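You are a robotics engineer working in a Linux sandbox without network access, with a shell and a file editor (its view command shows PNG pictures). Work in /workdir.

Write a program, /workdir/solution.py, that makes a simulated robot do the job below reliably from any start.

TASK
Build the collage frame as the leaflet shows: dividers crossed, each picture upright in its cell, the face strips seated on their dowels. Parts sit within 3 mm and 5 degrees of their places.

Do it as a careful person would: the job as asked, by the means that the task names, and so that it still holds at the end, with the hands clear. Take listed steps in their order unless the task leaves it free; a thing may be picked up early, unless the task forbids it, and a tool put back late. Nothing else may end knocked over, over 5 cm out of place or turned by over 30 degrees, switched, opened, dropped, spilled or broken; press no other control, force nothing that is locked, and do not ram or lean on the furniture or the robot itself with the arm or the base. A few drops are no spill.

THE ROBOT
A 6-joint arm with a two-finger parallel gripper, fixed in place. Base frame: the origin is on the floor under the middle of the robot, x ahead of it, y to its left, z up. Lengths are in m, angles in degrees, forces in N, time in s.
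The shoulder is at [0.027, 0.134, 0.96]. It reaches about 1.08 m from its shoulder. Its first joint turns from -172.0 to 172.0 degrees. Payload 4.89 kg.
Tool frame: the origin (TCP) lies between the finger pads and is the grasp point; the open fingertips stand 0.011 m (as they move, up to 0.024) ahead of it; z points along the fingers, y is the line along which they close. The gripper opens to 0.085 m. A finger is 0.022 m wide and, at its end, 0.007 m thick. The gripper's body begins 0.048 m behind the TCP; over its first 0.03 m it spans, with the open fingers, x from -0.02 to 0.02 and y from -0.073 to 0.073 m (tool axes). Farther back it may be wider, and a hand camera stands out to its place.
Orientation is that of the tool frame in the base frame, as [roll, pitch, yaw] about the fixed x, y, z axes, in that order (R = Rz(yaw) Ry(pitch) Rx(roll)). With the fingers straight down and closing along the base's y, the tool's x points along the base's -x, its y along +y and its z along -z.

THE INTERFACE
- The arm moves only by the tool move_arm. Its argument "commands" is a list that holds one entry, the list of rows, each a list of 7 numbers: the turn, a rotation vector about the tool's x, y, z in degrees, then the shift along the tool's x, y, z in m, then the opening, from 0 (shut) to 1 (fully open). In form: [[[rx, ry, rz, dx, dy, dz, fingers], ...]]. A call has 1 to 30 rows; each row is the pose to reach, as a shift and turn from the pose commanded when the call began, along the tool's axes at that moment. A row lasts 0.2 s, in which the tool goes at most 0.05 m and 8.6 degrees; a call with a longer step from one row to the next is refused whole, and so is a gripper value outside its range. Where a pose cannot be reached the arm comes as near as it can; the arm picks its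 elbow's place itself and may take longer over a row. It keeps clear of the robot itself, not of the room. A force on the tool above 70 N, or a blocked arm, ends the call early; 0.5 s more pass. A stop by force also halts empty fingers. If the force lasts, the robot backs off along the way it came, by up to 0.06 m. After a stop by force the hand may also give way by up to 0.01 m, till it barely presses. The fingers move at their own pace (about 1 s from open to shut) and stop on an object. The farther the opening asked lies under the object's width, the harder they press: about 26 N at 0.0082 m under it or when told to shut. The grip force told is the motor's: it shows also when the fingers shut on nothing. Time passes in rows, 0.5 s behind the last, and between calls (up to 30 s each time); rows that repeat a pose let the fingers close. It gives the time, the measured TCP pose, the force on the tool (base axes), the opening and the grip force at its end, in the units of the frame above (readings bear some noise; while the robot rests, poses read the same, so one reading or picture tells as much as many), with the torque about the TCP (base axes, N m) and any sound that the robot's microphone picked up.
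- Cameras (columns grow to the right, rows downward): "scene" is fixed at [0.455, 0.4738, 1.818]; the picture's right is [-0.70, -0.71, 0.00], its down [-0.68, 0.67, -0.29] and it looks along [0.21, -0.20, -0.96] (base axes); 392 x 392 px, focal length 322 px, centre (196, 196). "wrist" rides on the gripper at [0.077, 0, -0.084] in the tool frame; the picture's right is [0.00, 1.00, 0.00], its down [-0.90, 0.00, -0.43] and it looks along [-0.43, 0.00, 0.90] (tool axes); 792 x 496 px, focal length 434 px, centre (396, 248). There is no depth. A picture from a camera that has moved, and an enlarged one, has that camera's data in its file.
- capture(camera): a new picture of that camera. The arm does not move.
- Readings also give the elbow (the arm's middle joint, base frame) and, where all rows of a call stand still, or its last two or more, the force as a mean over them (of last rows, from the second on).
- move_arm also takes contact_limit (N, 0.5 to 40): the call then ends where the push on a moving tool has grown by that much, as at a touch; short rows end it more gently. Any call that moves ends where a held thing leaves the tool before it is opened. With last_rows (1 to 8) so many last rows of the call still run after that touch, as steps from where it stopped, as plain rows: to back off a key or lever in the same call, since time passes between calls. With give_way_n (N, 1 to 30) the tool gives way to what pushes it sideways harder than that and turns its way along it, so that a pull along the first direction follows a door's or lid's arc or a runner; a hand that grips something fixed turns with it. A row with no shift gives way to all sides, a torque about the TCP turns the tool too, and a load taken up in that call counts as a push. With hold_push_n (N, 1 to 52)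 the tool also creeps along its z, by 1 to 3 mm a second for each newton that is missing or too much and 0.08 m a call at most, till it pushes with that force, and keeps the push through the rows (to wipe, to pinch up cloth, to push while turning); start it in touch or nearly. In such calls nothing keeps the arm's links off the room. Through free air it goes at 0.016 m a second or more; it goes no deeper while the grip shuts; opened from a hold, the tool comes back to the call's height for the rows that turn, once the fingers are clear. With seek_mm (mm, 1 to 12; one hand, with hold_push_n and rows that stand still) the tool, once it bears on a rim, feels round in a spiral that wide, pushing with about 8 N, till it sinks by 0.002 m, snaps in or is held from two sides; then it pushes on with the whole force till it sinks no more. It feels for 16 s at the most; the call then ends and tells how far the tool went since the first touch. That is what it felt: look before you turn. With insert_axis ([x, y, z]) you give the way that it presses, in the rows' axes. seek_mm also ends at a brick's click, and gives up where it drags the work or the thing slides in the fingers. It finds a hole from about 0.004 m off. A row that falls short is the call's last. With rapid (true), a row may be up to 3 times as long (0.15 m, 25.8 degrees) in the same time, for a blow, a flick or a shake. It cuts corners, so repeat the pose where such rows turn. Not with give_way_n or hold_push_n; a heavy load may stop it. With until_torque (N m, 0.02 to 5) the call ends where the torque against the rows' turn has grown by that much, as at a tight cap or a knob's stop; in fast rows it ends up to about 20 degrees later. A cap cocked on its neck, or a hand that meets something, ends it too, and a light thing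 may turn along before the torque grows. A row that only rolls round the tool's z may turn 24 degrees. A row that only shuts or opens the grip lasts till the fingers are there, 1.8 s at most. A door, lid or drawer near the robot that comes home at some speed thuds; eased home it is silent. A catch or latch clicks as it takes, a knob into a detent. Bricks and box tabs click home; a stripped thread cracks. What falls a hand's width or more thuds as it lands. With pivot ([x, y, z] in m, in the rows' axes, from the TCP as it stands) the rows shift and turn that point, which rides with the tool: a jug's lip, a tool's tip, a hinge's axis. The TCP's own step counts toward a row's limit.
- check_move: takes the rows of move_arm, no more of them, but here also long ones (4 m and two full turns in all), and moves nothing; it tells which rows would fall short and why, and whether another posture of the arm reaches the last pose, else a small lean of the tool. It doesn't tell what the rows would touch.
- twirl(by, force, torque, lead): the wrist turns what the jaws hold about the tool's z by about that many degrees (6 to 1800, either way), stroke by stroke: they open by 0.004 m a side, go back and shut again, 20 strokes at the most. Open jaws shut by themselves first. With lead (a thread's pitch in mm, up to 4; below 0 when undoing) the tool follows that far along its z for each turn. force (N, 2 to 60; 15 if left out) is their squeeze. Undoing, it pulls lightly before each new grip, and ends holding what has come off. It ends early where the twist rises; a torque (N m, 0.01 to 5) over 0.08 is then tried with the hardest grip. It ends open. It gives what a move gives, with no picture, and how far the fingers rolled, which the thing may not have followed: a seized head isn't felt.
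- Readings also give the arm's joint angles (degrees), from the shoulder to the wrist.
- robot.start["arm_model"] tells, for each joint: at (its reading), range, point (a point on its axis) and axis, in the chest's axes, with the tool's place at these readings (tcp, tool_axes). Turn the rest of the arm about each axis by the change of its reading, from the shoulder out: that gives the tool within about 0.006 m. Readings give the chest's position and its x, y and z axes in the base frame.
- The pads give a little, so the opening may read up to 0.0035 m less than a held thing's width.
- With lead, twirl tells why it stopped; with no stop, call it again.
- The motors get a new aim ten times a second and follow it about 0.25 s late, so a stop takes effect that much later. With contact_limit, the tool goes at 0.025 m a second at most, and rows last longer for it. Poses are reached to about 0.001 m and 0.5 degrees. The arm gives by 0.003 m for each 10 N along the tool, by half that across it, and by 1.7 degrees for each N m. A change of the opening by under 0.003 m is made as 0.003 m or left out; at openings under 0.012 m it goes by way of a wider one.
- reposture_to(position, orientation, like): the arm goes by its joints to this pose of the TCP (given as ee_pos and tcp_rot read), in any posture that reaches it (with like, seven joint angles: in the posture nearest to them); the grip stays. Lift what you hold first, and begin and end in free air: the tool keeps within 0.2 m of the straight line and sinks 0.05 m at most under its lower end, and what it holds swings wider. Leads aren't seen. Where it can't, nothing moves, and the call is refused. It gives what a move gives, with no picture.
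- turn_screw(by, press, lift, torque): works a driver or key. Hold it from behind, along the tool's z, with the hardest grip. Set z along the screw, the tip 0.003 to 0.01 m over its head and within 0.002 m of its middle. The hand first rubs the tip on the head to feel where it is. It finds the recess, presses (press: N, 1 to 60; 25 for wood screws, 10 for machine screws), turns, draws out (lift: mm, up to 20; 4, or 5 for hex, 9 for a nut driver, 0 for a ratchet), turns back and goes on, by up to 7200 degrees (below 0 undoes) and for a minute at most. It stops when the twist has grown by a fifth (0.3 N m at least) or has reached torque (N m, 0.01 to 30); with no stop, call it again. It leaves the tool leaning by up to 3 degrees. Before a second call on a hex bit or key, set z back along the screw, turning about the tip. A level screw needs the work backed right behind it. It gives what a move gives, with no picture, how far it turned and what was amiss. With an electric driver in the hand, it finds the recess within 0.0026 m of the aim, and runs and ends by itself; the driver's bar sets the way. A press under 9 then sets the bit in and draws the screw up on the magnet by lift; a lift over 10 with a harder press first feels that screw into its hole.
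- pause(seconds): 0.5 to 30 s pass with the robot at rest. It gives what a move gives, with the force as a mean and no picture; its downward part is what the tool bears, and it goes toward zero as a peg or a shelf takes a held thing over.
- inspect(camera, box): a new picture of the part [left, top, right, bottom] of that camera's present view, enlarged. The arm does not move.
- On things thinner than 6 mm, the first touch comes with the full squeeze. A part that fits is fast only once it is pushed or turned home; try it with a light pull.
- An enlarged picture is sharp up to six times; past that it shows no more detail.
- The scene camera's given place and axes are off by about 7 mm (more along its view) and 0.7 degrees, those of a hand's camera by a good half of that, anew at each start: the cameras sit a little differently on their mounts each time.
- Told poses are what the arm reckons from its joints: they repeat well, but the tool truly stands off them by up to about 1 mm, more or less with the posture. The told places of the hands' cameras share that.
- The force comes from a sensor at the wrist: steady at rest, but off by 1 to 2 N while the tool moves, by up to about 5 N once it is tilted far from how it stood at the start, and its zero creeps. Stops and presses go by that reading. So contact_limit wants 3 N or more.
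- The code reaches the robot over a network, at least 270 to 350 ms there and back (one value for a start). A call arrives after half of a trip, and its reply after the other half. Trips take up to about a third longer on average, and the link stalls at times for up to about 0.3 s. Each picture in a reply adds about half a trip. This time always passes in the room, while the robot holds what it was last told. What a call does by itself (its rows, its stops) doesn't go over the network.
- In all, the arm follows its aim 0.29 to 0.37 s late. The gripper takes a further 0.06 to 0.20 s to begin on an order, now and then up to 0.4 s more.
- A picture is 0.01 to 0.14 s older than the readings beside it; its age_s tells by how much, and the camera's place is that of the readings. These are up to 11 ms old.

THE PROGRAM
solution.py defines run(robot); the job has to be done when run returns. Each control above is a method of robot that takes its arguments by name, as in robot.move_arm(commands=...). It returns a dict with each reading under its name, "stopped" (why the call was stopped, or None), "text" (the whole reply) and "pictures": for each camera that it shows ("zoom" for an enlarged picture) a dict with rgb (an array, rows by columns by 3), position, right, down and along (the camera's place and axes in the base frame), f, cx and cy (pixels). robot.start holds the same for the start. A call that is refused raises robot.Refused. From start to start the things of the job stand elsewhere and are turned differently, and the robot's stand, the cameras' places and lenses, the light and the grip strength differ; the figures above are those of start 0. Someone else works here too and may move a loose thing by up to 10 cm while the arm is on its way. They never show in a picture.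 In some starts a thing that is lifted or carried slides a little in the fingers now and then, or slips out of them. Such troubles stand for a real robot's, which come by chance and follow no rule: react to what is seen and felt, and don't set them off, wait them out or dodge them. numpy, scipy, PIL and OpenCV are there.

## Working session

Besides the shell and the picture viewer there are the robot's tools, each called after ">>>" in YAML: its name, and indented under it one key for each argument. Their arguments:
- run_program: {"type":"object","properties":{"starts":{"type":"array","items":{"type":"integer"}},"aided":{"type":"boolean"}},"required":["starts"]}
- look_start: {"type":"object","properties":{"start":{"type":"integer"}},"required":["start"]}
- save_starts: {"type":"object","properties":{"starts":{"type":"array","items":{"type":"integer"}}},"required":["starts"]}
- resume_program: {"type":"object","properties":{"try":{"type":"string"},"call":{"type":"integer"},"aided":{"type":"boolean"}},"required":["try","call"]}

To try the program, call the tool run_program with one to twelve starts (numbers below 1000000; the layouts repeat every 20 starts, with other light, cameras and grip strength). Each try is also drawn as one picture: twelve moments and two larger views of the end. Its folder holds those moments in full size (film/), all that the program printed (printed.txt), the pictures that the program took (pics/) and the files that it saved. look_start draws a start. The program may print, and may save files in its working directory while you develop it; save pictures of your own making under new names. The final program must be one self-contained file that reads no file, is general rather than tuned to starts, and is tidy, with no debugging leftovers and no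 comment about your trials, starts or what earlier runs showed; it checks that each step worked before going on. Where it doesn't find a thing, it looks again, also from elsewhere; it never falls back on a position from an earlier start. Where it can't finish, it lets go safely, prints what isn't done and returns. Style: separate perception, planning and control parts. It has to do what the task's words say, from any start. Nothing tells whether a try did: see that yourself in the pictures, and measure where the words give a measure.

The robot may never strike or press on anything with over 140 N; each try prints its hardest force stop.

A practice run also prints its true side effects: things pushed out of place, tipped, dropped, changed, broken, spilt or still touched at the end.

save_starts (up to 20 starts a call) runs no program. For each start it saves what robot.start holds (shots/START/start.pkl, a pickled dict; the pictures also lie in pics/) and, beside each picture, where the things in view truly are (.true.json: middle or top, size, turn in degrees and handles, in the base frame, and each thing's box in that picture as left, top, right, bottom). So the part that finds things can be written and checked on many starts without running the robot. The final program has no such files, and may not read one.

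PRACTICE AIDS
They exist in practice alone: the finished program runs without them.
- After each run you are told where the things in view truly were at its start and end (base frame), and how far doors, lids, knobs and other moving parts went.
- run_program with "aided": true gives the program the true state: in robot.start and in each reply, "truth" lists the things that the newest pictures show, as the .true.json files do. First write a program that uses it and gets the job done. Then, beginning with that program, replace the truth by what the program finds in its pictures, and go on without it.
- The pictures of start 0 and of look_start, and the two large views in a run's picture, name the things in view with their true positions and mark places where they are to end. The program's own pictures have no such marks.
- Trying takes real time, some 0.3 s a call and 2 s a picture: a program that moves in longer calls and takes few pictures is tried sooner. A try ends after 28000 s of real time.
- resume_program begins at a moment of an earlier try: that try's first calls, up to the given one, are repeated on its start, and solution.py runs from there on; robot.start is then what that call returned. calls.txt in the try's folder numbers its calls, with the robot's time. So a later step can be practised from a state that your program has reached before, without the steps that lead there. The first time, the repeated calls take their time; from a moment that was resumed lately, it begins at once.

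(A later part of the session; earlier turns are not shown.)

View /workdir/tmp/a.png

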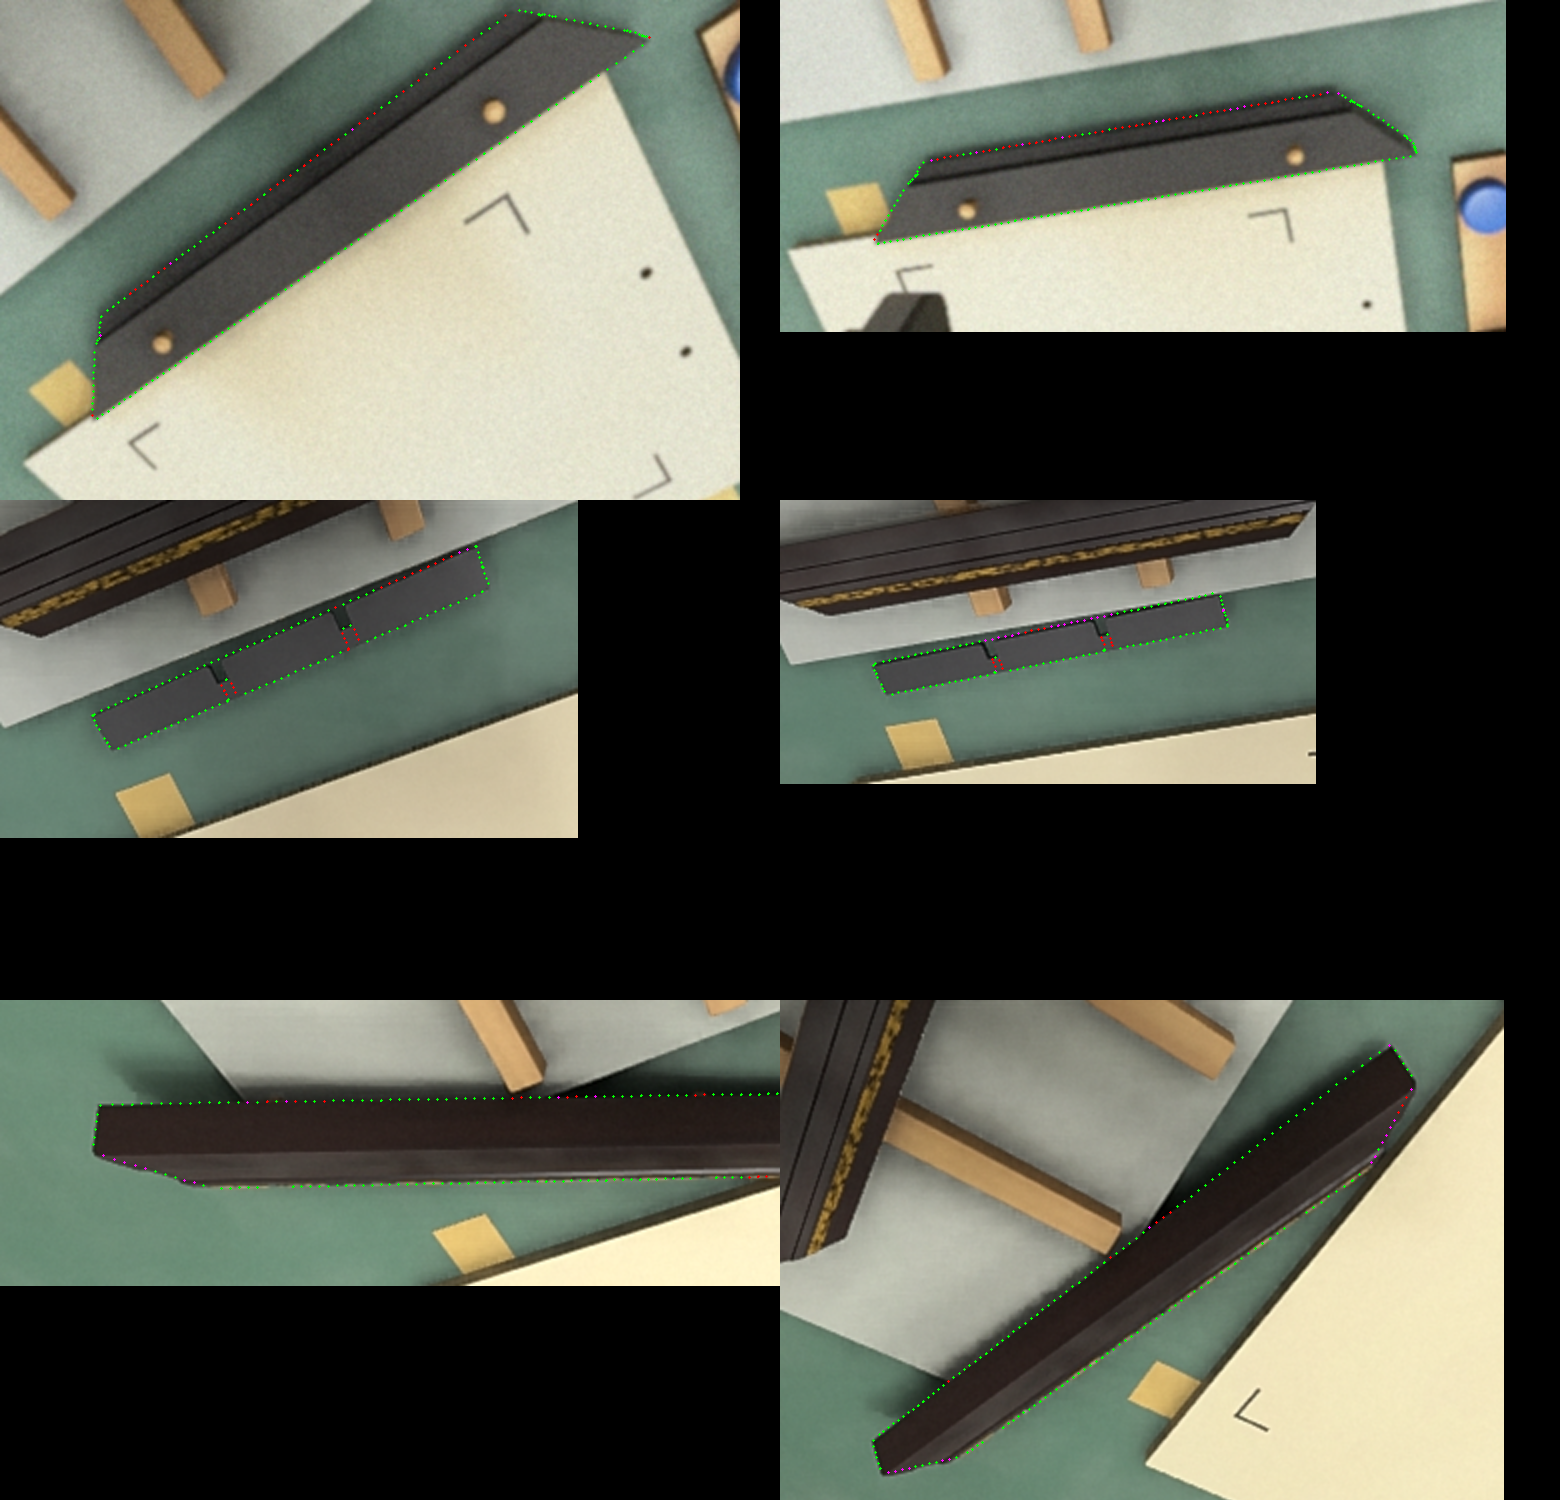

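```bash
cd /workdir && wc -l dev/*.py && ls runs
```

```text
    41 dev/ba0.py
     5 dev/build.py
   193 dev/collect.py
     9 dev/d_collect.py
    21 dev/d_exp.py
    67 dev/d_log.py
    41 dev/lib.py
    19 dev/mini.py
    11 dev/mont.py
    14 dev/p0_head.py
    76 dev/p1_pose.py
   195 dev/p2_shapes.py
   134 dev/p2b_kit.py
   205 dev/p3a_view.py
   154 dev/p3b_fit.py
   254 dev/p3c_find.py
    64 dev/p3d_track.py
    64 dev/p4_kin.py
    82 dev/p4b_route.py
   174 dev/p4c_grasp.py
    86 dev/p5_arm.py
   108 dev/p6_job.py
   271 dev/p7_build.py
    24 dev/rect.py
    28 dev/t_find.py
    28 dev/t_plan.py
    25 dev/tmp_arm.py
  2393 total
002_start1
003_start0
004_start11
005_start0
006_start0
007_start1
008_start0
008_start1
008_start2
008_start3
008_start4
008_start5
008_start6
008_start7
008_start8
008_start9
009_start11
009_start15
010_start0
010_start1
010_start10
010_start12
010_start13
010_start16
010_start18
010_start19
010_start2
010_start3
010_start5
010_start7
011_start7
012_start7
013_start7
014_start7
015_start7
016_start7
017_start7
018_start7
019_start7
```

```bash
cd /workdir/dev && cat p0_head.py p1_pose.py p2_shapes.py p2b_kit.py
```

```text
"""Builds the collage frame: crossed dividers, nine picture blocks and four face strips."""

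import itertools
from contextlib import suppress
from dataclasses import dataclass, field, replace
from functools import cached_property, lru_cache

import cv2
import numpy as np
from scipy import ndimage
from scipy.optimize import least_squares
from scipy.spatial import ConvexHull
from scipy.spatial.transform import Rotation

# ======================================================================================
# Poses (4 x 4 matrices)
# ======================================================================================

X, Y, Z = np.eye(3)


def unit(v):
    return v / np.maximum(np.linalg.norm(v, axis=-1, keepdims=True), 1e-12)


def pose(rotation=None, position=(0.0, 0.0, 0.0)):
    result = np.eye(4)
    if rotation is not None:
        result[:3, :3] = rotation
    result[:3, 3] = position
    return result


def shift(x=0.0, y=0.0, z=0.0):
    return pose(position=(x, y, z))


def turn(axis, degrees):
    return pose(Rotation.from_rotvec(np.asarray(axis, float) * np.radians(degrees)).as_matrix())


def inverse(p):
    return pose(p[:3, :3].T, -p[:3, :3].T @ p[:3, 3])


def apply(p, points):
    return np.asarray(points, float) @ p[:3, :3].T + p[:3, 3]


def from_twist(twist):
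    """The pose for [shift, rotation vector in radians]."""
    return pose(Rotation.from_rotvec(twist[3:]).as_matrix(), twist[:3])


def to_twist(p):
    return np.r_[p[:3, 3], Rotation.from_matrix(p[:3, :3]).as_rotvec()]


def gap(a, b):
    """Distance (m) and angle (degrees) between two poses."""
    twist = to_twist(inverse(a) @ b)
    return np.linalg.norm(twist[:3]), np.degrees(np.linalg.norm(twist[3:]))


def blend(a, b, share):
    return a @ from_twist(to_twist(inverse(a) @ b) * share)


def raised(p, height):
    return shift(z=height) @ p


def heading_of(direction):
    return np.degrees(np.arctan2(direction[1], direction[0]))


def lean_of(direction):
    """Degrees between a unit vector and straight up."""
    return np.degrees(np.arccos(np.clip(direction[2], -1.0, 1.0)))


# Fingers down and closing along y; the hand camera is then on the -x side and looks along +x.
DOWN = np.diag([-1.0, 1.0, -1.0, 1.0])


def hand_turn(heading=0.0, pitch=0.0, roll=0.0):
    """Orientation of the tool; a positive pitch swings the fingers along the heading."""
    return turn(Z, heading) @ turn(Y, -pitch) @ turn(X, roll) @ DOWN


# ======================================================================================
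# Shapes: the kit, the bench fixture and the hand, as unions of convex solids
# ======================================================================================

MM = 1e-3


class Solid:
    """A convex body, given by its corners."""

    def __init__(self, corners, planes=None):
        self.corners = np.asarray(corners, float)
        if planes is None:
            planes = ConvexHull(self.corners).equations
            planes = planes[np.unique(np.round(planes, 5) + 0.0, axis=0, return_index=True)[1]]
        self.planes, self.middle = planes, self.corners.mean(0)
        self.radius = np.linalg.norm(self.corners - self.middle, axis=1).max()

    def moved(self, p):
        normals = self.planes[:, :3] @ p[:3, :3].T
        return Solid(apply(p, self.corners), np.column_stack([normals, self.planes[:, 3] - normals @ p[:3, 3]]))

    def edges(self):
        """Each edge as its two ends and the normals of its two faces."""
        on = np.abs(self.corners @ self.planes[:, :3].T + self.planes[:, 3]) < 1e-6
        for i, j in itertools.combinations(range(len(self.corners)), 2):
            faces = np.flatnonzero(on[i] & on[j])
            if len(faces) == 2:
                yield self.corners[i], self.corners[j], self.planes[faces[0], :3], self.planes[faces[1], :3]

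    def span(self, origins, rays, margin=0.0):
        """Where each line origin + t * ray enters and leaves; it misses if that is not in order."""
        rate = rays @ self.planes[:, :3].T
        rate = np.where(np.abs(rate) < 1e-9, 1e-9, rate)
        t = (margin - origins @ self.planes[:, :3].T - self.planes[:, 3]) / rate
        return np.where(rate < 0, t, -np.inf).max(-1), np.where(rate > 0, t, np.inf).min(-1)


def hidden(eye, points, solids, margin=0.0, until=0.998):
    """Which points have one of the solids between them and the eye."""
    result = np.zeros(len(points), bool)
    rays = unit(points - eye)
    for solid in solids if len(points) else ():
        offset = solid.middle - eye
        if offset @ offset - (rays @ offset).max() ** 2 > (solid.radius + 2 * MM) ** 2:
            continue
        enter, leave = solid.span(eye, points - eye, margin)
        result |= (enter < leave) & (enter < until) & (leave > 0)
    return result


class Obstacles:
    """Solids to keep clear of."""

    def __init__(self, solids):
        self.solids = solids
        self.low = np.array([solid.corners.min(0) for solid in solids])
        self.high = np.array([solid.corners.max(0) for solid in solids])

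    def clearance(self, points, enough=0.01):
        """The least distance from any of the points, up to enough; below 0 if one lies inside."""
        low, high, least = self.low - enough, self.high + enough, enough
        for k in np.flatnonzero(np.all((low < points.max(0)) & (high > points.min(0)), 1)):
            near, planes = points[np.all((points > low[k]) & (points < high[k]), 1)], self.solids[k].planes
            if len(near):
                least = min(least, (near @ planes[:, :3].T + planes[:, 3]).max(1).min())
        return least


def box(x, y, z):
    """A box from its ranges in mm."""
    return Solid(np.array(list(itertools.product(x, y, z))) * MM)


def both(value):
    return (-value, value)


class Shape:
    """Solids, with points along their edges (each with its direction and its two face normals)."""

    def __init__(self, solids, edges=None, spacing=3 * MM):
        self.solids = solids
        self.corners = np.vstack([solid.corners for solid in solids])
        rows = []
        for a, b, first, second in edges or [edge for solid in solids for edge in solid.edges()]:
            length = np.linalg.norm(b - a)
            count = max(int(length / spacing), 3 if length > 3.5 * MM else 1)
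            rows += [[a + (b - a) * (k + 1) / (count + 1), unit(b - a), first, second] for k in range(count)]
        self.points, self.tangents, self.first, self.second = np.swapaxes(rows, 0, 1)
        self.outline = np.vstack([self.points, self.corners])

    def at(self, p):
        return [solid.moved(p) for solid in self.solids]


@dataclass(eq=False)
class Kind:
    """A sort of part. Its x runs along its length and its z is up in the finished frame."""

    family: str
    name: str
    size: np.ndarray
    shape: Shape
    marks: np.ndarray = None    # x of the notches or dowels


def divider_kind(name, length, notch, notch_side):
    """Two notches of half its height open to the top (+1) or to the bottom (-1)."""
    stops = [-length / 2, -notch - 2.4, -notch + 2.4, notch - 2.4, notch + 2.4, length / 2]
    solids = [box(both(length / 2), both(2), (0, -7 * notch_side))]
    solids += [box(stops[k:k + 2], both(2), (0, 7 * notch_side)) for k in (0, 2, 4)]
    kind = Kind("divider", name, np.array([length, 4, 14]) * MM, Shape(solids), np.array(both(notch)) * MM)
    kind.notch_side = notch_side
    return kind


# A face strip's section in mm; +y is its thin inner lip, and its dowels hang from z = -9.
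STRIP_BODY = [(-15, -9), (9, -9), (9, 6), (6.5, 8), (3.5, 9), (-11.5, 9), (-14.2, 8.2), (-15, 7)]
STRIP_LIP = [(9, -1), (15, -1), (15, 2), (9, 6)]
BEAD, DOWEL_Y, DOWEL_LENGTH = (7.8, 7.2), -3.0, 9.0


def strip_kind(name, length, dowel):
    solids = [Solid([np.array([end * (length / 2 - 15 - y), y, z]) * MM for y, z in section for end in both(1)])
              for section in (STRIP_BODY, STRIP_LIP)]
    edges = [edge for solid in solids for edge in solid.edges()]
    solids += [box((x - 2.7, x + 2.7), (DOWEL_Y - 2.7, DOWEL_Y + 2.7), (-9 - DOWEL_LENGTH, -9)) for x in both(dowel)]
    return Kind("strip", name, np.array([length, 30, 18]) * MM, Shape(solids, edges), np.array(both(dowel)) * MM)


SLOT_X, SLOT_Y = 24.67, 30.67
LONG_DIVIDER = divider_kind("long divider", 189, SLOT_Y, +1)
SHORT_DIVIDER = divider_kind("short divider", 153, SLOT_X, -1)
LONG_STRIP = strip_kind("long face strip", 240, 70)
SHORT_STRIP = strip_kind("short face strip", 204, 52)
BLOCK = Kind("block", "picture", np.array([56, 44, 18]) * MM, Shape([box(both(28), both(22), both(9))]))

# The case's own axes: the origin is level with its rim, x follows its red arrow, y is to the left.
FLOOR, MAT, TABLE, RAIL_TOP = -14 * MM, -20 * MM, -29 * MM, -9 * MM
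HOLES = np.array([(x, y, 0) for a, b in ((90, 70), (52, 108)) for x in both(a) for y in both(b)]) * MM
ARROW = np.array([0.048, 0.0, FLOOR])


def case_shape():
    """The rim's top is outlined: its border, the opening with its slots, and the dowel holes."""
    def slotted(half, across, slot):
        steps = [(-half, 0)] + [p for s in both(slot) for p in ((s - 2.4, 0), (s - 2.4, 5), (s + 2.4, 5), (s + 2.4, 0))]
        return np.array([(across + depth, along) for along, depth in steps])

    ends, sides = slotted(90, 72, SLOT_Y), slotted(72, 90, SLOT_X) @ [[0, 1], [-1, 0]]
    circle = 3.25 * np.array([(np.cos(a), np.sin(a)) for a in np.arange(12) * np.pi / 6])
    loops = [np.array([(102, 120), (102, -120), (-102, -120), (-102, 120)]), np.vstack([ends, sides, -ends, -sides])]
    edges = []
    for loop in loops + [hole[:2] / MM + circle for hole in HOLES]:
        corners = np.column_stack([loop, np.zeros(len(loop))]) * MM
        edges += [(a, b, Z, np.cross(Z, unit(b - a))) for a, b in zip(corners, np.roll(corners, -1, 0))]
    solids = [box(both(102), both(120), (-20, -14))]
    solids += [box((s * 72, s * 102), both(120), (-14, 0)) for s in both(1)]
    solids += [box(both(72), (s * 90, s * 120), (-14, 0)) for s in both(1)]
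    return Shape(solids, edges, spacing=5 * MM)


CASE = case_shape()

FULL_OPENING = 0.085
FINGER_THICKNESS = 0.007


def fingertip(width):
    """How far the fingertips stand ahead of the TCP; they swing forward as they close."""
    return np.sqrt(0.05715 ** 2 - (width / 2 - 0.0055) ** 2) - 0.03256


def finger_solids(width):
    """Pads, their backing and the links of both fingers, in the tool's axes."""
    h, t = width / 2 / MM, fingertip(width) / MM
    knuckle_y, knuckle_z = np.interp(h, [0, 15, 42.5], [56, 60, 63]), np.interp(h, [0, 15, 42.5], [-66, -73, -87])
    outlines = [(11, [(h, t), (h + 7, t), (h + 7, t - 38), (h, t - 38)]),
                (7, [(h + 7, t - 6), (h + 11.5, t - 6), (h + 13.5, t - 12), (h + 13.5, t - 42), (h + 7, t - 42)]),
                (13.5, [(h, t - 38), (h + 13, t - 38), (h + 32, t - 47), (knuckle_y + 6, knuckle_z + 3),
                        (knuckle_y + 3, knuckle_z - 6), (h, t - 55)]),
                (19.5, [(h, t - 48), (h + 13, t - 52), (20, -80), (6, -80)])]
    return [Solid([np.array([x, side * y, z]) * MM for y, z in outline for x in both(depth)])
            for depth, outline in outlines for side in both(1)]


PALM = [Solid([np.array([x, side * y, z]) * MM for y, z in ((20, -50), (43, -82), (38, -105))
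               for side in both(1) for x in both(15)]),
        Solid([np.array([40 * np.cos(a), 40 * np.sin(a), z]) * MM
               for a in np.arange(12) * np.pi / 6 for z in (-104, -190)]),
        box((61, 95), both(18), (-120, -85)),
        box((-66, -30), both(19), (-124, -84))]


@dataclass(frozen=True)
class Picture:
    """A picture block: the hue of its ground and sides, and the skyline that parts ground from sky."""

    name: str
    hue: float
    skyline: tuple


MOUNTAINS = ((-26, -3), (-14, 14), (0, -1), (9, 7), (26, -6))
HILLS = ((-26, -9), (-14, -9.5), (10, -6), (26, -8.5))
SEA = ((-26, -5.5), (26, -5.5))

# The leaflet's last panel, row by row from the arrow's side and from left to right.
LEAFLET = [[Picture("blue", 222, MOUNTAINS), Picture("orange", 21, HILLS), Picture("green", 122, HILLS)],
           [Picture("yellow", 48, HILLS), Picture("red", 2, SEA), Picture("teal", 185, SEA)],
           [Picture("purple", 261, MOUNTAINS), Picture("brown", 23, MOUNTAINS), Picture("pink", 335, HILLS)]]
PICTURES = [picture for row in LEAFLET for picture in row]


@dataclass(eq=False)
class Part:
    kind: Kind
    pose: np.ndarray
    picture: Picture = None
    merit: float = 1.0      # how well it fitted the pictures when it was found

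    @property
    def name(self):
        return f"{self.picture.name} picture" if self.picture else self.kind.name

    @property
    def solids(self):
        return self.kind.shape.at(self.pose)


@dataclass(eq=False)
class Place:
    """Where a part belongs, in the case's axes."""

    step: int
    kind: Kind
    seat: np.ndarray
    picture: Picture = None
    filled: bool = False

    @property
    def name(self):
        return Part(self.kind, self.seat, self.picture).name

    def takes(self, part):
        return part.kind is self.kind and part.picture is self.picture


def leaflet_places():
    """All places, in the order of the leaflet's steps."""
    places = [Place(2, LONG_DIVIDER, shift(x * MM, 0, FLOOR + 7 * MM) @ turn(Z, -90)) for x in (SLOT_X, -SLOT_X)]
    places += [Place(3, SHORT_DIVIDER, shift(0, y * MM, FLOOR + 7 * MM)) for y in both(SLOT_Y)]
    pitch_x, pitch_y = (SLOT_X + 2 + 72) / 2 * MM, (SLOT_Y + 2 + 90) / 2 * MM
    for r, row in enumerate(LEAFLET):
        places += [Place(4 + r, BLOCK, shift((1 - r) * pitch_x, (1 - c) * pitch_y, FLOOR + 9 * MM) @ turn(Z, -90), picture)
                   for c, picture in enumerate(row)]
    for kind, reach, heading in ((LONG_STRIP, 87, 90), (LONG_STRIP, 87, -90), (SHORT_STRIP, 105, 0), (SHORT_STRIP, 105, 180)):
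        places.append(Place(7, kind, turn(Z, heading) @ shift(0, -reach * MM, 9 * MM)))
    return places


RAIL_X, RAIL_Y = 35, (160, 420)


def fixture_solids():
    """The table, the mat with its rails, holders and corner stops, and what lies beside it, in the case's axes."""
    solids = [box((-200, 130), both(430), (-40, -20)), box((-135, 130), (490, 680), (-40, -17)),
              box((-198, -168), (495, 665), (-40, -5)), box((-245, 600), (-900, 1200), (-200, -29))]
    solids += [box((x - 6, x + 6), RAIL_Y, (-20, -9)) for x in both(RAIL_X)]
    holders = [(x, y) for x in (-140, -180) for y in both(62)] + [(x, y) for x in (-150, -185) for y in (218, 342)]
    solids += [box((x + s * 3, x + s * 10), (y - 6, y + 6), (-20, -14)) for x, y in holders for s in both(1)]
    for a, b in itertools.product(both(1), both(1)):
        solids += [box((a * 103, a * 110), (b * 95, b * 128), (-20, -14)),
                   box((a * 78, a * 110), (b * 121, b * 128), (-20, -14))]
    return solids


FIXTURE = fixture_solids()
BENCH_X, BENCH_Y = (-0.25, 0.25), (-0.60, 0.66)


def leaning_card(foot, y):
    return Solid(np.array([(x, side, z) for side in y for x, z in ((foot, -29), (foot + 150, 240), (600, 240), (600, -29))]) * MM)


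# The room that the leaflet, and the card beside it, may take up behind the mat.
CARDS = [leaning_card(140, (-250, 310)), leaning_card(170, (520, 1000))]


@dataclass
class Bench:
    """What the robot believes to be on the table."""

    case: np.ndarray
    places: list = field(default_factory=leaflet_places)
    loose: list = field(default_factory=list)

    def target(self, place):
        return self.case @ place.seat

    def built(self):
        return [Part(place.kind, self.target(place), place.picture) for place in self.places if place.filled]

    def parts(self, without=None):
        return [part for part in self.loose if part is not without] + self.built()

    def solids(self, without=None):
        """Everything that stands high enough to hide a part."""
        return CASE.at(self.case) + [solid for part in self.parts(without) for solid in part.solids]

    def supports(self, without=None):
        return Obstacles([solid.moved(self.case) for solid in FIXTURE] + self.solids(without))

    def obstacles(self, without=None):
        return Obstacles([solid.moved(self.case) for solid in FIXTURE + CARDS] + self.solids(without))

    def missing(self):
        """The open places for which no loose part is known."""
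        spare, places = list(self.loose), []
        for place in self.places:
            part = next((part for part in spare if place.takes(part)), None)
            if part and not place.filled:
                spare.remove(part)
            elif not place.filled:
                places.append(place)
        return places
```

```bash
cd /workdir/dev && cat p3a_view.py p3b_fit.py
```

```text
# ======================================================================================
# Perception: pictures and the hand camera's calibration
# ======================================================================================

def told_camera(picture):
    axes = np.column_stack([picture["right"], picture["down"], picture["along"]])
    return pose(Rotation.from_matrix(axes).as_matrix(), picture["position"])


def told_tool(reading):
    return pose(Rotation.from_euler("xyz", reading["tcp_rot"], degrees=True).as_matrix(), reading["ee_pos"])


class Optics:
    """What is known of the hand camera: its seat on the tool and its colour cast."""

    def __init__(self, start):
        self.told_mount = inverse(told_tool(start)) @ told_camera(start["pictures"]["wrist"])
        self.error = np.eye(4)
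        self.gains = np.ones(3)
        self.level = 0.0

    @property
    def mount(self):
        return self.told_mount @ self.error


def sample(image, pixels):
    """Bilinear look-up at an array of (column, row) pairs."""
    flat = np.clip(pixels, -1e4, 1e4).reshape(-1, 2).astype(np.float32)
    grid = np.resize(flat, (len(flat) // 512 + 1, 512, 2))
    values = cv2.remap(image, grid[..., 0], grid[..., 1], cv2.INTER_LINEAR, borderMode=cv2.BORDER_REPLICATE)
    return values.reshape(-1, *image.shape[2:])[:len(flat)].reshape(*pixels.shape[:-1], *image.shape[2:])


def ramp(values, low, high):
    return np.clip((values - low) / (high - low), 0.0, 1.0)


def closed(image, size):
    """The image with dark things narrower than size filled in by their surroundings."""
    kernel = cv2.getStructuringElement(cv2.MORPH_RECT, (int(size) | 1, int(size) | 1))
    return cv2.morphologyEx(image, cv2.MORPH_CLOSE, kernel)


class View:
    """One picture of the hand camera."""

    def __init__(self, picture, optics, tool, width):
        self.optics, self.tool, self.width, self.rgb = optics, tool, width, picture["rgb"]
        self.focal, self.centre = picture["f"], np.array([picture["cx"], picture["cy"]]) - 0.5

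    @property
    def camera(self):
        return self.tool @ self.optics.mount

    @property
    def eye(self):
        return self.camera[:3, 3]

    def project(self, points):
        local = apply(inverse(self.camera), points)
        return self.centre + self.focal * local[..., :2] / np.maximum(local[..., 2:], 0.01)

    def onto_level(self, pixels, height):
        """Where the rays through these pixels meet a level plane."""
        local = (np.asarray(pixels, float) - self.centre) / self.focal
        rays = np.concatenate([local, np.ones_like(local[..., :1])], -1) @ self.camera[:3, :3].T
        return self.eye + rays * (height - self.eye[2]) / np.minimum(rays[..., 2:], -0.05)

    def scale(self, point):
        """Pixels to the metre at this point."""
        return self.focal / max(apply(inverse(self.camera), point)[2], 0.05)

    def silhouette(self, solids, grow=0):
        mask = np.zeros(self.rgb.shape[:2], np.uint8)
        for solid in solids:
            corners = np.round(np.clip(self.project(solid.corners), -1e4, 1e4) * 8).astype(np.int32)
            cv2.fillConvexPoly(mask, cv2.convexHull(corners), 1, shift=3)
        return cv2.dilate(mask, np.ones((2 * grow + 1, 2 * grow + 1), np.uint8)) if grow else mask

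    @cached_property
    def clear(self):
        """1 where the room is seen, 0 on the fingers and the picture's border."""
        fingers = [solid.moved(self.tool) for solid in finger_solids(self.width)]
        mask = 1 - self.silhouette(fingers, grow=7)
        mask[:3], mask[-3:], mask[:, :3], mask[:, -3:] = 0, 0, 0, 0
        return mask.astype(np.float32)

    def shows(self, points):
        return sample(self.clear, self.project(points)) > 0.99

    @cached_property
    def colour(self):
        return cv2.GaussianBlur(self.rgb.astype(np.float32), (0, 0), 0.7) * self.optics.gains.astype(np.float32)

    @cached_property
    def brightness(self):
        """The green channel, lifted so that the green table counts as light as the mat."""
        red, green, blue = np.moveaxis(self.colour, -1, 0)
        return green + 1.8 * np.clip(green - red, 0, None) + 0.5 * np.clip(red - green - 10, 0, None)

    @cached_property
    def greenness(self):
        """About 0.1 on the table's top, in light or shade, and 0 on greys and browns."""
        red, green, _ = np.moveaxis(cv2.GaussianBlur(self.colour, (0, 0), 0.6), -1, 0)
        return np.clip((green - red) / (green + red + 25), -0.01, 0.15)

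    @cached_property
    def darkness(self):
        """1 on the dark dividers and strips, 0 on what they lie on."""
        size = 0.06 * self.focal / max(self.eye[2] - self.optics.level, 0.08)
        ground = cv2.blur(closed(cv2.medianBlur(self.brightness, 5), size), (15, 15))
        red, green, blue = np.moveaxis(self.colour, -1, 0)
        tint = np.maximum.reduce([1.6 * (green - red), red - blue, blue - red]) / (self.colour.max(-1) + 15)
        return ramp(self.brightness / np.minimum(ground, 215), 0.74, 0.54) * ramp(tint, 0.4, 0.22)

    @cached_property
    def gold(self):
        """How much a pixel looks like a strip's gilt bead or like bare wood."""
        red, green, blue = np.moveaxis(self.colour, -1, 0)
        return ramp((np.minimum(red, 1.5 * green) - blue) / (red + 25), 0.15, 0.4)

    @cached_property
    def vivid(self):
        """1 on the picture blocks' colours, 0 on greys and on the green of the table."""
        hue, saturation, value = np.moveaxis(cv2.cvtColor(self.colour / 255, cv2.COLOR_RGB2HSV), -1, 0)
        table = ramp(np.abs(hue - 152), 24, 16) * ramp(saturation, 0.62, 0.5)
        return ramp(saturation, 0.16, 0.3) * ramp(value, 0.1, 0.18) * (1 - table)

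    def dark_spots(self, radius):
        """Middles of the round dark spots of about this radius (pixels)."""
        grey = cv2.GaussianBlur(self.rgb[..., 1].astype(np.float32), (0, 0), 0.7)
        ratio = grey / np.maximum(closed(grey, 3.5 * radius + 3), 1)
        count, labels, stats, _ = cv2.connectedComponentsWithStats((ratio < 0.68).astype(np.uint8))
        spots = []
        for k in range(1, count):
            left, top, wide, high, area = stats[k]
            disc = np.pi * radius ** 2
            if not (0.3 * disc < area < 2.6 * disc and area > 0.62 * wide * high and 0.45 < wide / high < 2.2):
                continue
            window = np.s_[max(top - 2, 0):top + high + 2, max(left - 2, 0):left + wide + 2]
            weight = ramp(ratio[window], 0.85, 0.6) * ndimage.binary_dilation(labels[window] == k, iterations=2)
            row, column = ndimage.center_of_mass(weight)
            if self.clear[window].all():
                spots.append((window[1].start + column, window[0].start + row))
        return np.reshape(spots, (-1, 2))


def find_case(view, level):
    """The case's rough pose from its pattern of holes and its red arrow, or None."""
    spots = view.dark_spots(3.2 * MM * view.scale(view.onto_level(view.centre, level)))
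    places = view.onto_level(spots, level)[:, :2] @ [1, 1j]
    pattern = HOLES[:, :2] @ [1, 1j]
    best, most = None, 5.5
    for (a, b), (i, j) in itertools.product(itertools.permutations(places, 2), ((0, 1), (2, 3), (4, 5), (6, 7))):
        twist = (b - a) / (pattern[j] - pattern[i])
        if abs(abs(twist) - 1) > 0.1:
            continue
        middle = a - twist * pattern[i]
        misses = np.abs((middle + twist * pattern)[:, None] - places).min(1)
        votes = np.sum(np.clip(1.2 - misses / 0.015, 0, 1))
        if votes > most:
            position = view.eye + (np.array([middle.real, middle.imag, level]) - view.eye) / abs(twist)
            case = shift(*position) @ turn(Z, np.degrees(np.angle(twist)))
            around = ARROW + np.array([(x, y, 0) for x in range(-8, 9, 2) for y in range(-8, 9, 2)]) * MM
            red, green, _ = sample(view.rgb, view.project(apply(case, around))).astype(float).T
            if np.mean(red > 1.5 * green) > 0.12:
                best, most = case, votes
    return best


def calibrate(optics, views, case):
    """Adjusts the camera's seat and the case's pose together, on the holes seen from several sides.

    Returns the case's pose, or None if the views do not agree."""
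    spots = [view.dark_spots(3.2 * MM * view.scale(case[:3, 3])) for view in views]
    latitude = np.array([8 * MM] * 3 + [0.02] * 3 + [0.03] * 3 + [0.002, 0.002, 0.1])

    def seen_at(x):
        optics.error = from_twist(x[:6] * latitude[:6])
        return [view.project(apply(case @ from_twist(x[6:] * latitude[6:]), HOLES)) for view in views]

    def misfit(x, pairs):
        pixels = seen_at(x)
        return np.r_[np.ravel([pixels[v][h] - spot for v, h, spot in pairs]) / 0.4, x]

    x = np.zeros(12)
    for reach in (26, 10, 3):
        pairs = [(v, h, found[np.linalg.norm(found - pixel, axis=1).argmin()])
                 for v, (found, pixels) in enumerate(zip(spots, seen_at(x))) for h, pixel in enumerate(pixels)
                 if len(found) and np.linalg.norm(found - pixel, axis=1).min() < reach]
        if len(pairs) < 4 * len(views):
            return None
        x = least_squares(misfit, x, args=(pairs,), loss="soft_l1").x
    if np.median(np.abs(misfit(x, pairs)[:-12])) > 2.0:
        return None
    case = case @ from_twist(x[6:] * latitude[6:])
    patch = apply(case, [(a * MM, b * MM, FLOOR) for a in range(-60, 31, 10) for b in range(-80, 81, 10)])
    white = np.vstack([sample(view.rgb, view.project(patch))[view.shows(patch)] for view in views]).astype(float)
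    white = white[white.max(1) <= max(np.percentile(white.max(1), 25), 235)]
    optics.gains, optics.level = np.median(white[:, 1:2] / white, 0), case[2, 3] + MAT
    return case


# ======================================================================================
# Perception: fitting a shape's edges to pictures
# ======================================================================================

def leeway(x, y, z, roll, pitch, yaw):
    """How far a pose may be off, along and about its own axes (mm and degrees)."""
    return np.r_[np.array([x, y, z]) * MM, np.radians([roll, pitch, yaw])]


@dataclass
class Trace:
    """The points of a shape's edges that one view should show."""

    local: np.ndarray
    ends: np.ndarray    # -1 or +1 on the shape's two ends, else 0
    pixels: np.ndarray
    normals: np.ndarray


def trace(view, shape, p, style, others=()):
    """Style 'dark' takes the silhouette, 'colour' every edge in sight and 'light' the top's outline."""
    eye = apply(inverse(p), view.eye)
    toward = unit(eye - shape.points)
    first, second = np.sum(shape.first * toward, 1), np.sum(shape.second * toward, 1)
    border = first * second < 0
    chosen = {"dark": border, "colour": border | (np.minimum(first, second) > 0.25), "light": first > 0}[style]
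    chosen = np.flatnonzero(chosen & view.shows(apply(p, shape.points)))
    local = shape.points[chosen]
    across = unit(np.cross(shape.tangents[chosen], toward[chosen]))
    outward = shape.second[chosen] + (0 if style == "light" else shape.first[chosen])
    across *= np.where(np.sum(across * outward, 1) < 0, -1, 1)[:, None]
    if style == "dark":
        keep = ~hidden(eye, local + 0.8 * MM * across, shape.solids, until=np.inf)
    else:
        keep = ~hidden(eye, local, shape.solids, margin=-0.1 * MM)
    keep &= ~hidden(view.eye, apply(p, local), others, margin=0.4 * MM, until=0.985)
    normals = unit((across[keep] @ p[:3, :3].T @ view.camera[:3, :3])[:, :2])
    ends = np.sign(local[:, 0]) * (np.abs(shape.tangents[chosen, 0]) < 0.9) * (np.abs(local[:, 0]) > 0.68 * shape.corners[:, 0].max())
    return Trace(local[keep], ends[keep], view.project(apply(p, local[keep])), normals)


def edge_strength(view, style, line, reach):
    """How strong an edge of this style is at each pixel step from -reach to reach along the normals."""
    steps = np.arange(-reach - 4, reach + 5)[:, None, None]
    normals = line.normals[:, None, None]
    places = line.pixels[:, None, None] + steps * normals + np.array([[-1.3], [0.0], [1.3]]) * (normals @ [[0, 1], [-1, 0]])
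    if style != "light":
        colour = sample(view.colour, places).mean(2)
        change = 2 * np.linalg.norm(colour[:, 2:] - colour[:, :-2], axis=-1) / (colour[:, 1:-1].max(-1) + 70)
    if style != "colour":
        values = sample(view.brightness, places).mean(2)
        rise = (values[:, 2:] - values[:, :-2]) / (ndimage.maximum_filter1d(values, 9)[:, 1:-1] + 30)
    if style == "dark":
        inside = sample(view.darkness, places - 2 * normals).mean(2)[:, 1:-1]
        green = sample(view.greenness, places).mean(2)
        change = np.maximum.reduce([4 * rise * (0.3 + 0.7 * inside), np.where(line.ends, 0.9, 0.3)[:, None] * change,
                                    14 * (green[:, 2:] - green[:, :-2])])
    elif style == "light":
        change = np.maximum(-6 * rise, 0)
    # The edges of things are sharp, those of shadows are soft.
    return change[:, 3:-3] - (0.5 if style == "dark" else 0.25) * (change[:, :-6] + change[:, 6:])


def find_edges(view, style, line, reach):
    """For each traced point, the offset (pixels) of the best edge nearby and how much to trust it."""
    strength = edge_strength(view, style, line, reach + 1)
    before, middle, after = strength[:, :-2], strength[:, 1:-1], strength[:, 2:]
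    steps = np.arange(-reach, reach + 1)
    peaks = np.minimum(middle, 1.0) * ((middle >= before) & (middle > after)) * np.exp(-0.6 * (steps / reach) ** 2)
    pick = np.arange(len(peaks)), peaks.argmax(1)
    curve = np.minimum(before[pick] - 2 * middle[pick] + after[pick], -1e-6)
    offsets = steps[pick[1]] + np.clip(0.5 * (before[pick] - after[pick]) / curve, -0.5, 0.5)
    return offsets, ramp(middle[pick], 0.08, 0.35) * (peaks[pick] > 0)


@dataclass
class Fit:
    pose: np.ndarray
    hits: np.ndarray    # for each point of its edges in sight: whether the picture has an edge there
    ends: np.ndarray
    shaded: np.ndarray  # whether the point lies against something dark, where no edge need show

    @property
    def matched(self):
        return self.hits.sum()

    @property
    def quality(self):
        """The share of the edges that were found; each end counts as much as if it were long."""
        ends = [(self.hits[self.ends == end].sum() + 1.5) / (np.sum(self.ends == end) + 2) for end in both(1)]
        expected = len(self.hits) - 0.6 * np.sum((1 - self.hits) * self.shaded)
        return self.matched / max(expected, 20) * (0.5 + 0.25 * min(ends) + 0.125 * sum(ends))


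def slopes(view, line, p, about):
    """How far (pixels) each traced point moves along its normal for a small twist in the axes 'about'."""
    to_camera, arms = inverse(view.camera) @ p @ about, apply(inverse(about), line.local)
    seen = apply(to_camera, arms)
    slope = np.column_stack([line.normals, -np.sum(line.normals * seen[:, :2], 1) / seen[:, 2]])
    slope = (slope * view.focal / seen[:, 2:]) @ to_camera[:3, :3]
    return np.hstack([slope, np.cross(arms, slope)])


def twists(x=(0,), y=(0,), z=(0,), roll=(0,), pitch=(0,), yaw=(0,)):
    """All combinations of these shifts (mm) and turns (degrees)."""
    return np.array(list(itertools.product(x, y, z, roll, pitch, yaw))) * leeway(1, 1, 1, 1, 1, 1)


def spread(reach, step):
    return step * np.arange(-int(reach / step), int(reach / step) + 1)


def search_shape(views, shape, style, guess, grids, others=(), about=np.eye(4)):
    """Tries all twists of each grid in turn, and returns the pose that lies best on the views' edges."""
    tables = []
    for view in views:
        line = trace(view, shape, guess, style, others)
        if len(line.local):
            rows = slopes(view, line, guess, about)
            reach = int(min(np.abs(rows @ np.vstack(grids).T).max() + 4, 110))
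            strength = np.clip(edge_strength(view, style, line, reach), 0, 0.7) * (1 + 2 * np.abs(line.ends))[:, None]
            blur = max(int(0.8 * MM * view.scale(guess[:3, 3])), 1)
            tables.append((rows, reach, ndimage.uniform_filter1d(ndimage.maximum_filter1d(strength, 2 * blur + 1), 3)))
    best = np.zeros(6)
    for grid in grids if tables else ():
        tries = best + grid
        scores = sum(np.take_along_axis(table, np.clip(rows @ tries.T + reach + 0.5, 0, 2 * reach).astype(int), 1).sum(0)
                     for rows, reach, table in tables)
        best = tries[np.argmax(scores - 20 * np.linalg.norm(tries * [1, 1, 1, 0.05, 0.05, 0.05], axis=1))]
    return guess @ about @ from_twist(best) @ inverse(about)


def fit_shape(views, shape, style, guess, slack, reaches=(2.5, 1.2, 0.6), others=(), about=np.eye(4)):
    """Moves a shape from the guess till its edges lie on those of the views.

    The reaches are in mm; the slack counts in the axes 'about', which are given in the shape's."""
    p = guess
    for reach in reaches:
        rows, columns = [np.zeros((0, 6))], [np.zeros((5, 0))]
        for view in views:
            line = trace(view, shape, p, style, others)
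            if len(line.local):
                radius = int(np.clip(np.ceil(reach * MM * view.scale(p[:3, 3])), 2, 40))
                shaded = sample(view.darkness, line.pixels + 3 * line.normals) * (style == "dark")
                rows.append(slopes(view, line, p, about))
                columns.append([*find_edges(view, style, line, radius), np.full(len(shaded), radius), line.ends, shaded])
        rows, (offsets, trust, radii, ends, shaded) = np.vstack(rows), np.hstack(columns)
        step, drift = np.zeros(6), to_twist(inverse(guess @ about) @ p @ about)
        for tightness in (0.8, 0.5, 0.3, 0.2, 0.2):
            weights = 0.25 * trust / (1 + ((offsets - rows @ step) / np.maximum(tightness * radii, 0.5)) ** 2) ** 2
            step = np.linalg.solve((rows.T * weights) @ rows + np.diag(slack ** -2),
                                   (rows.T * weights) @ offsets - drift / slack ** 2)
        p = p @ about @ from_twist(step) @ inverse(about)
    return Fit(p, trust * ramp(np.abs(offsets - rows @ step), 2.2, 1.0), ends, shaded)
```

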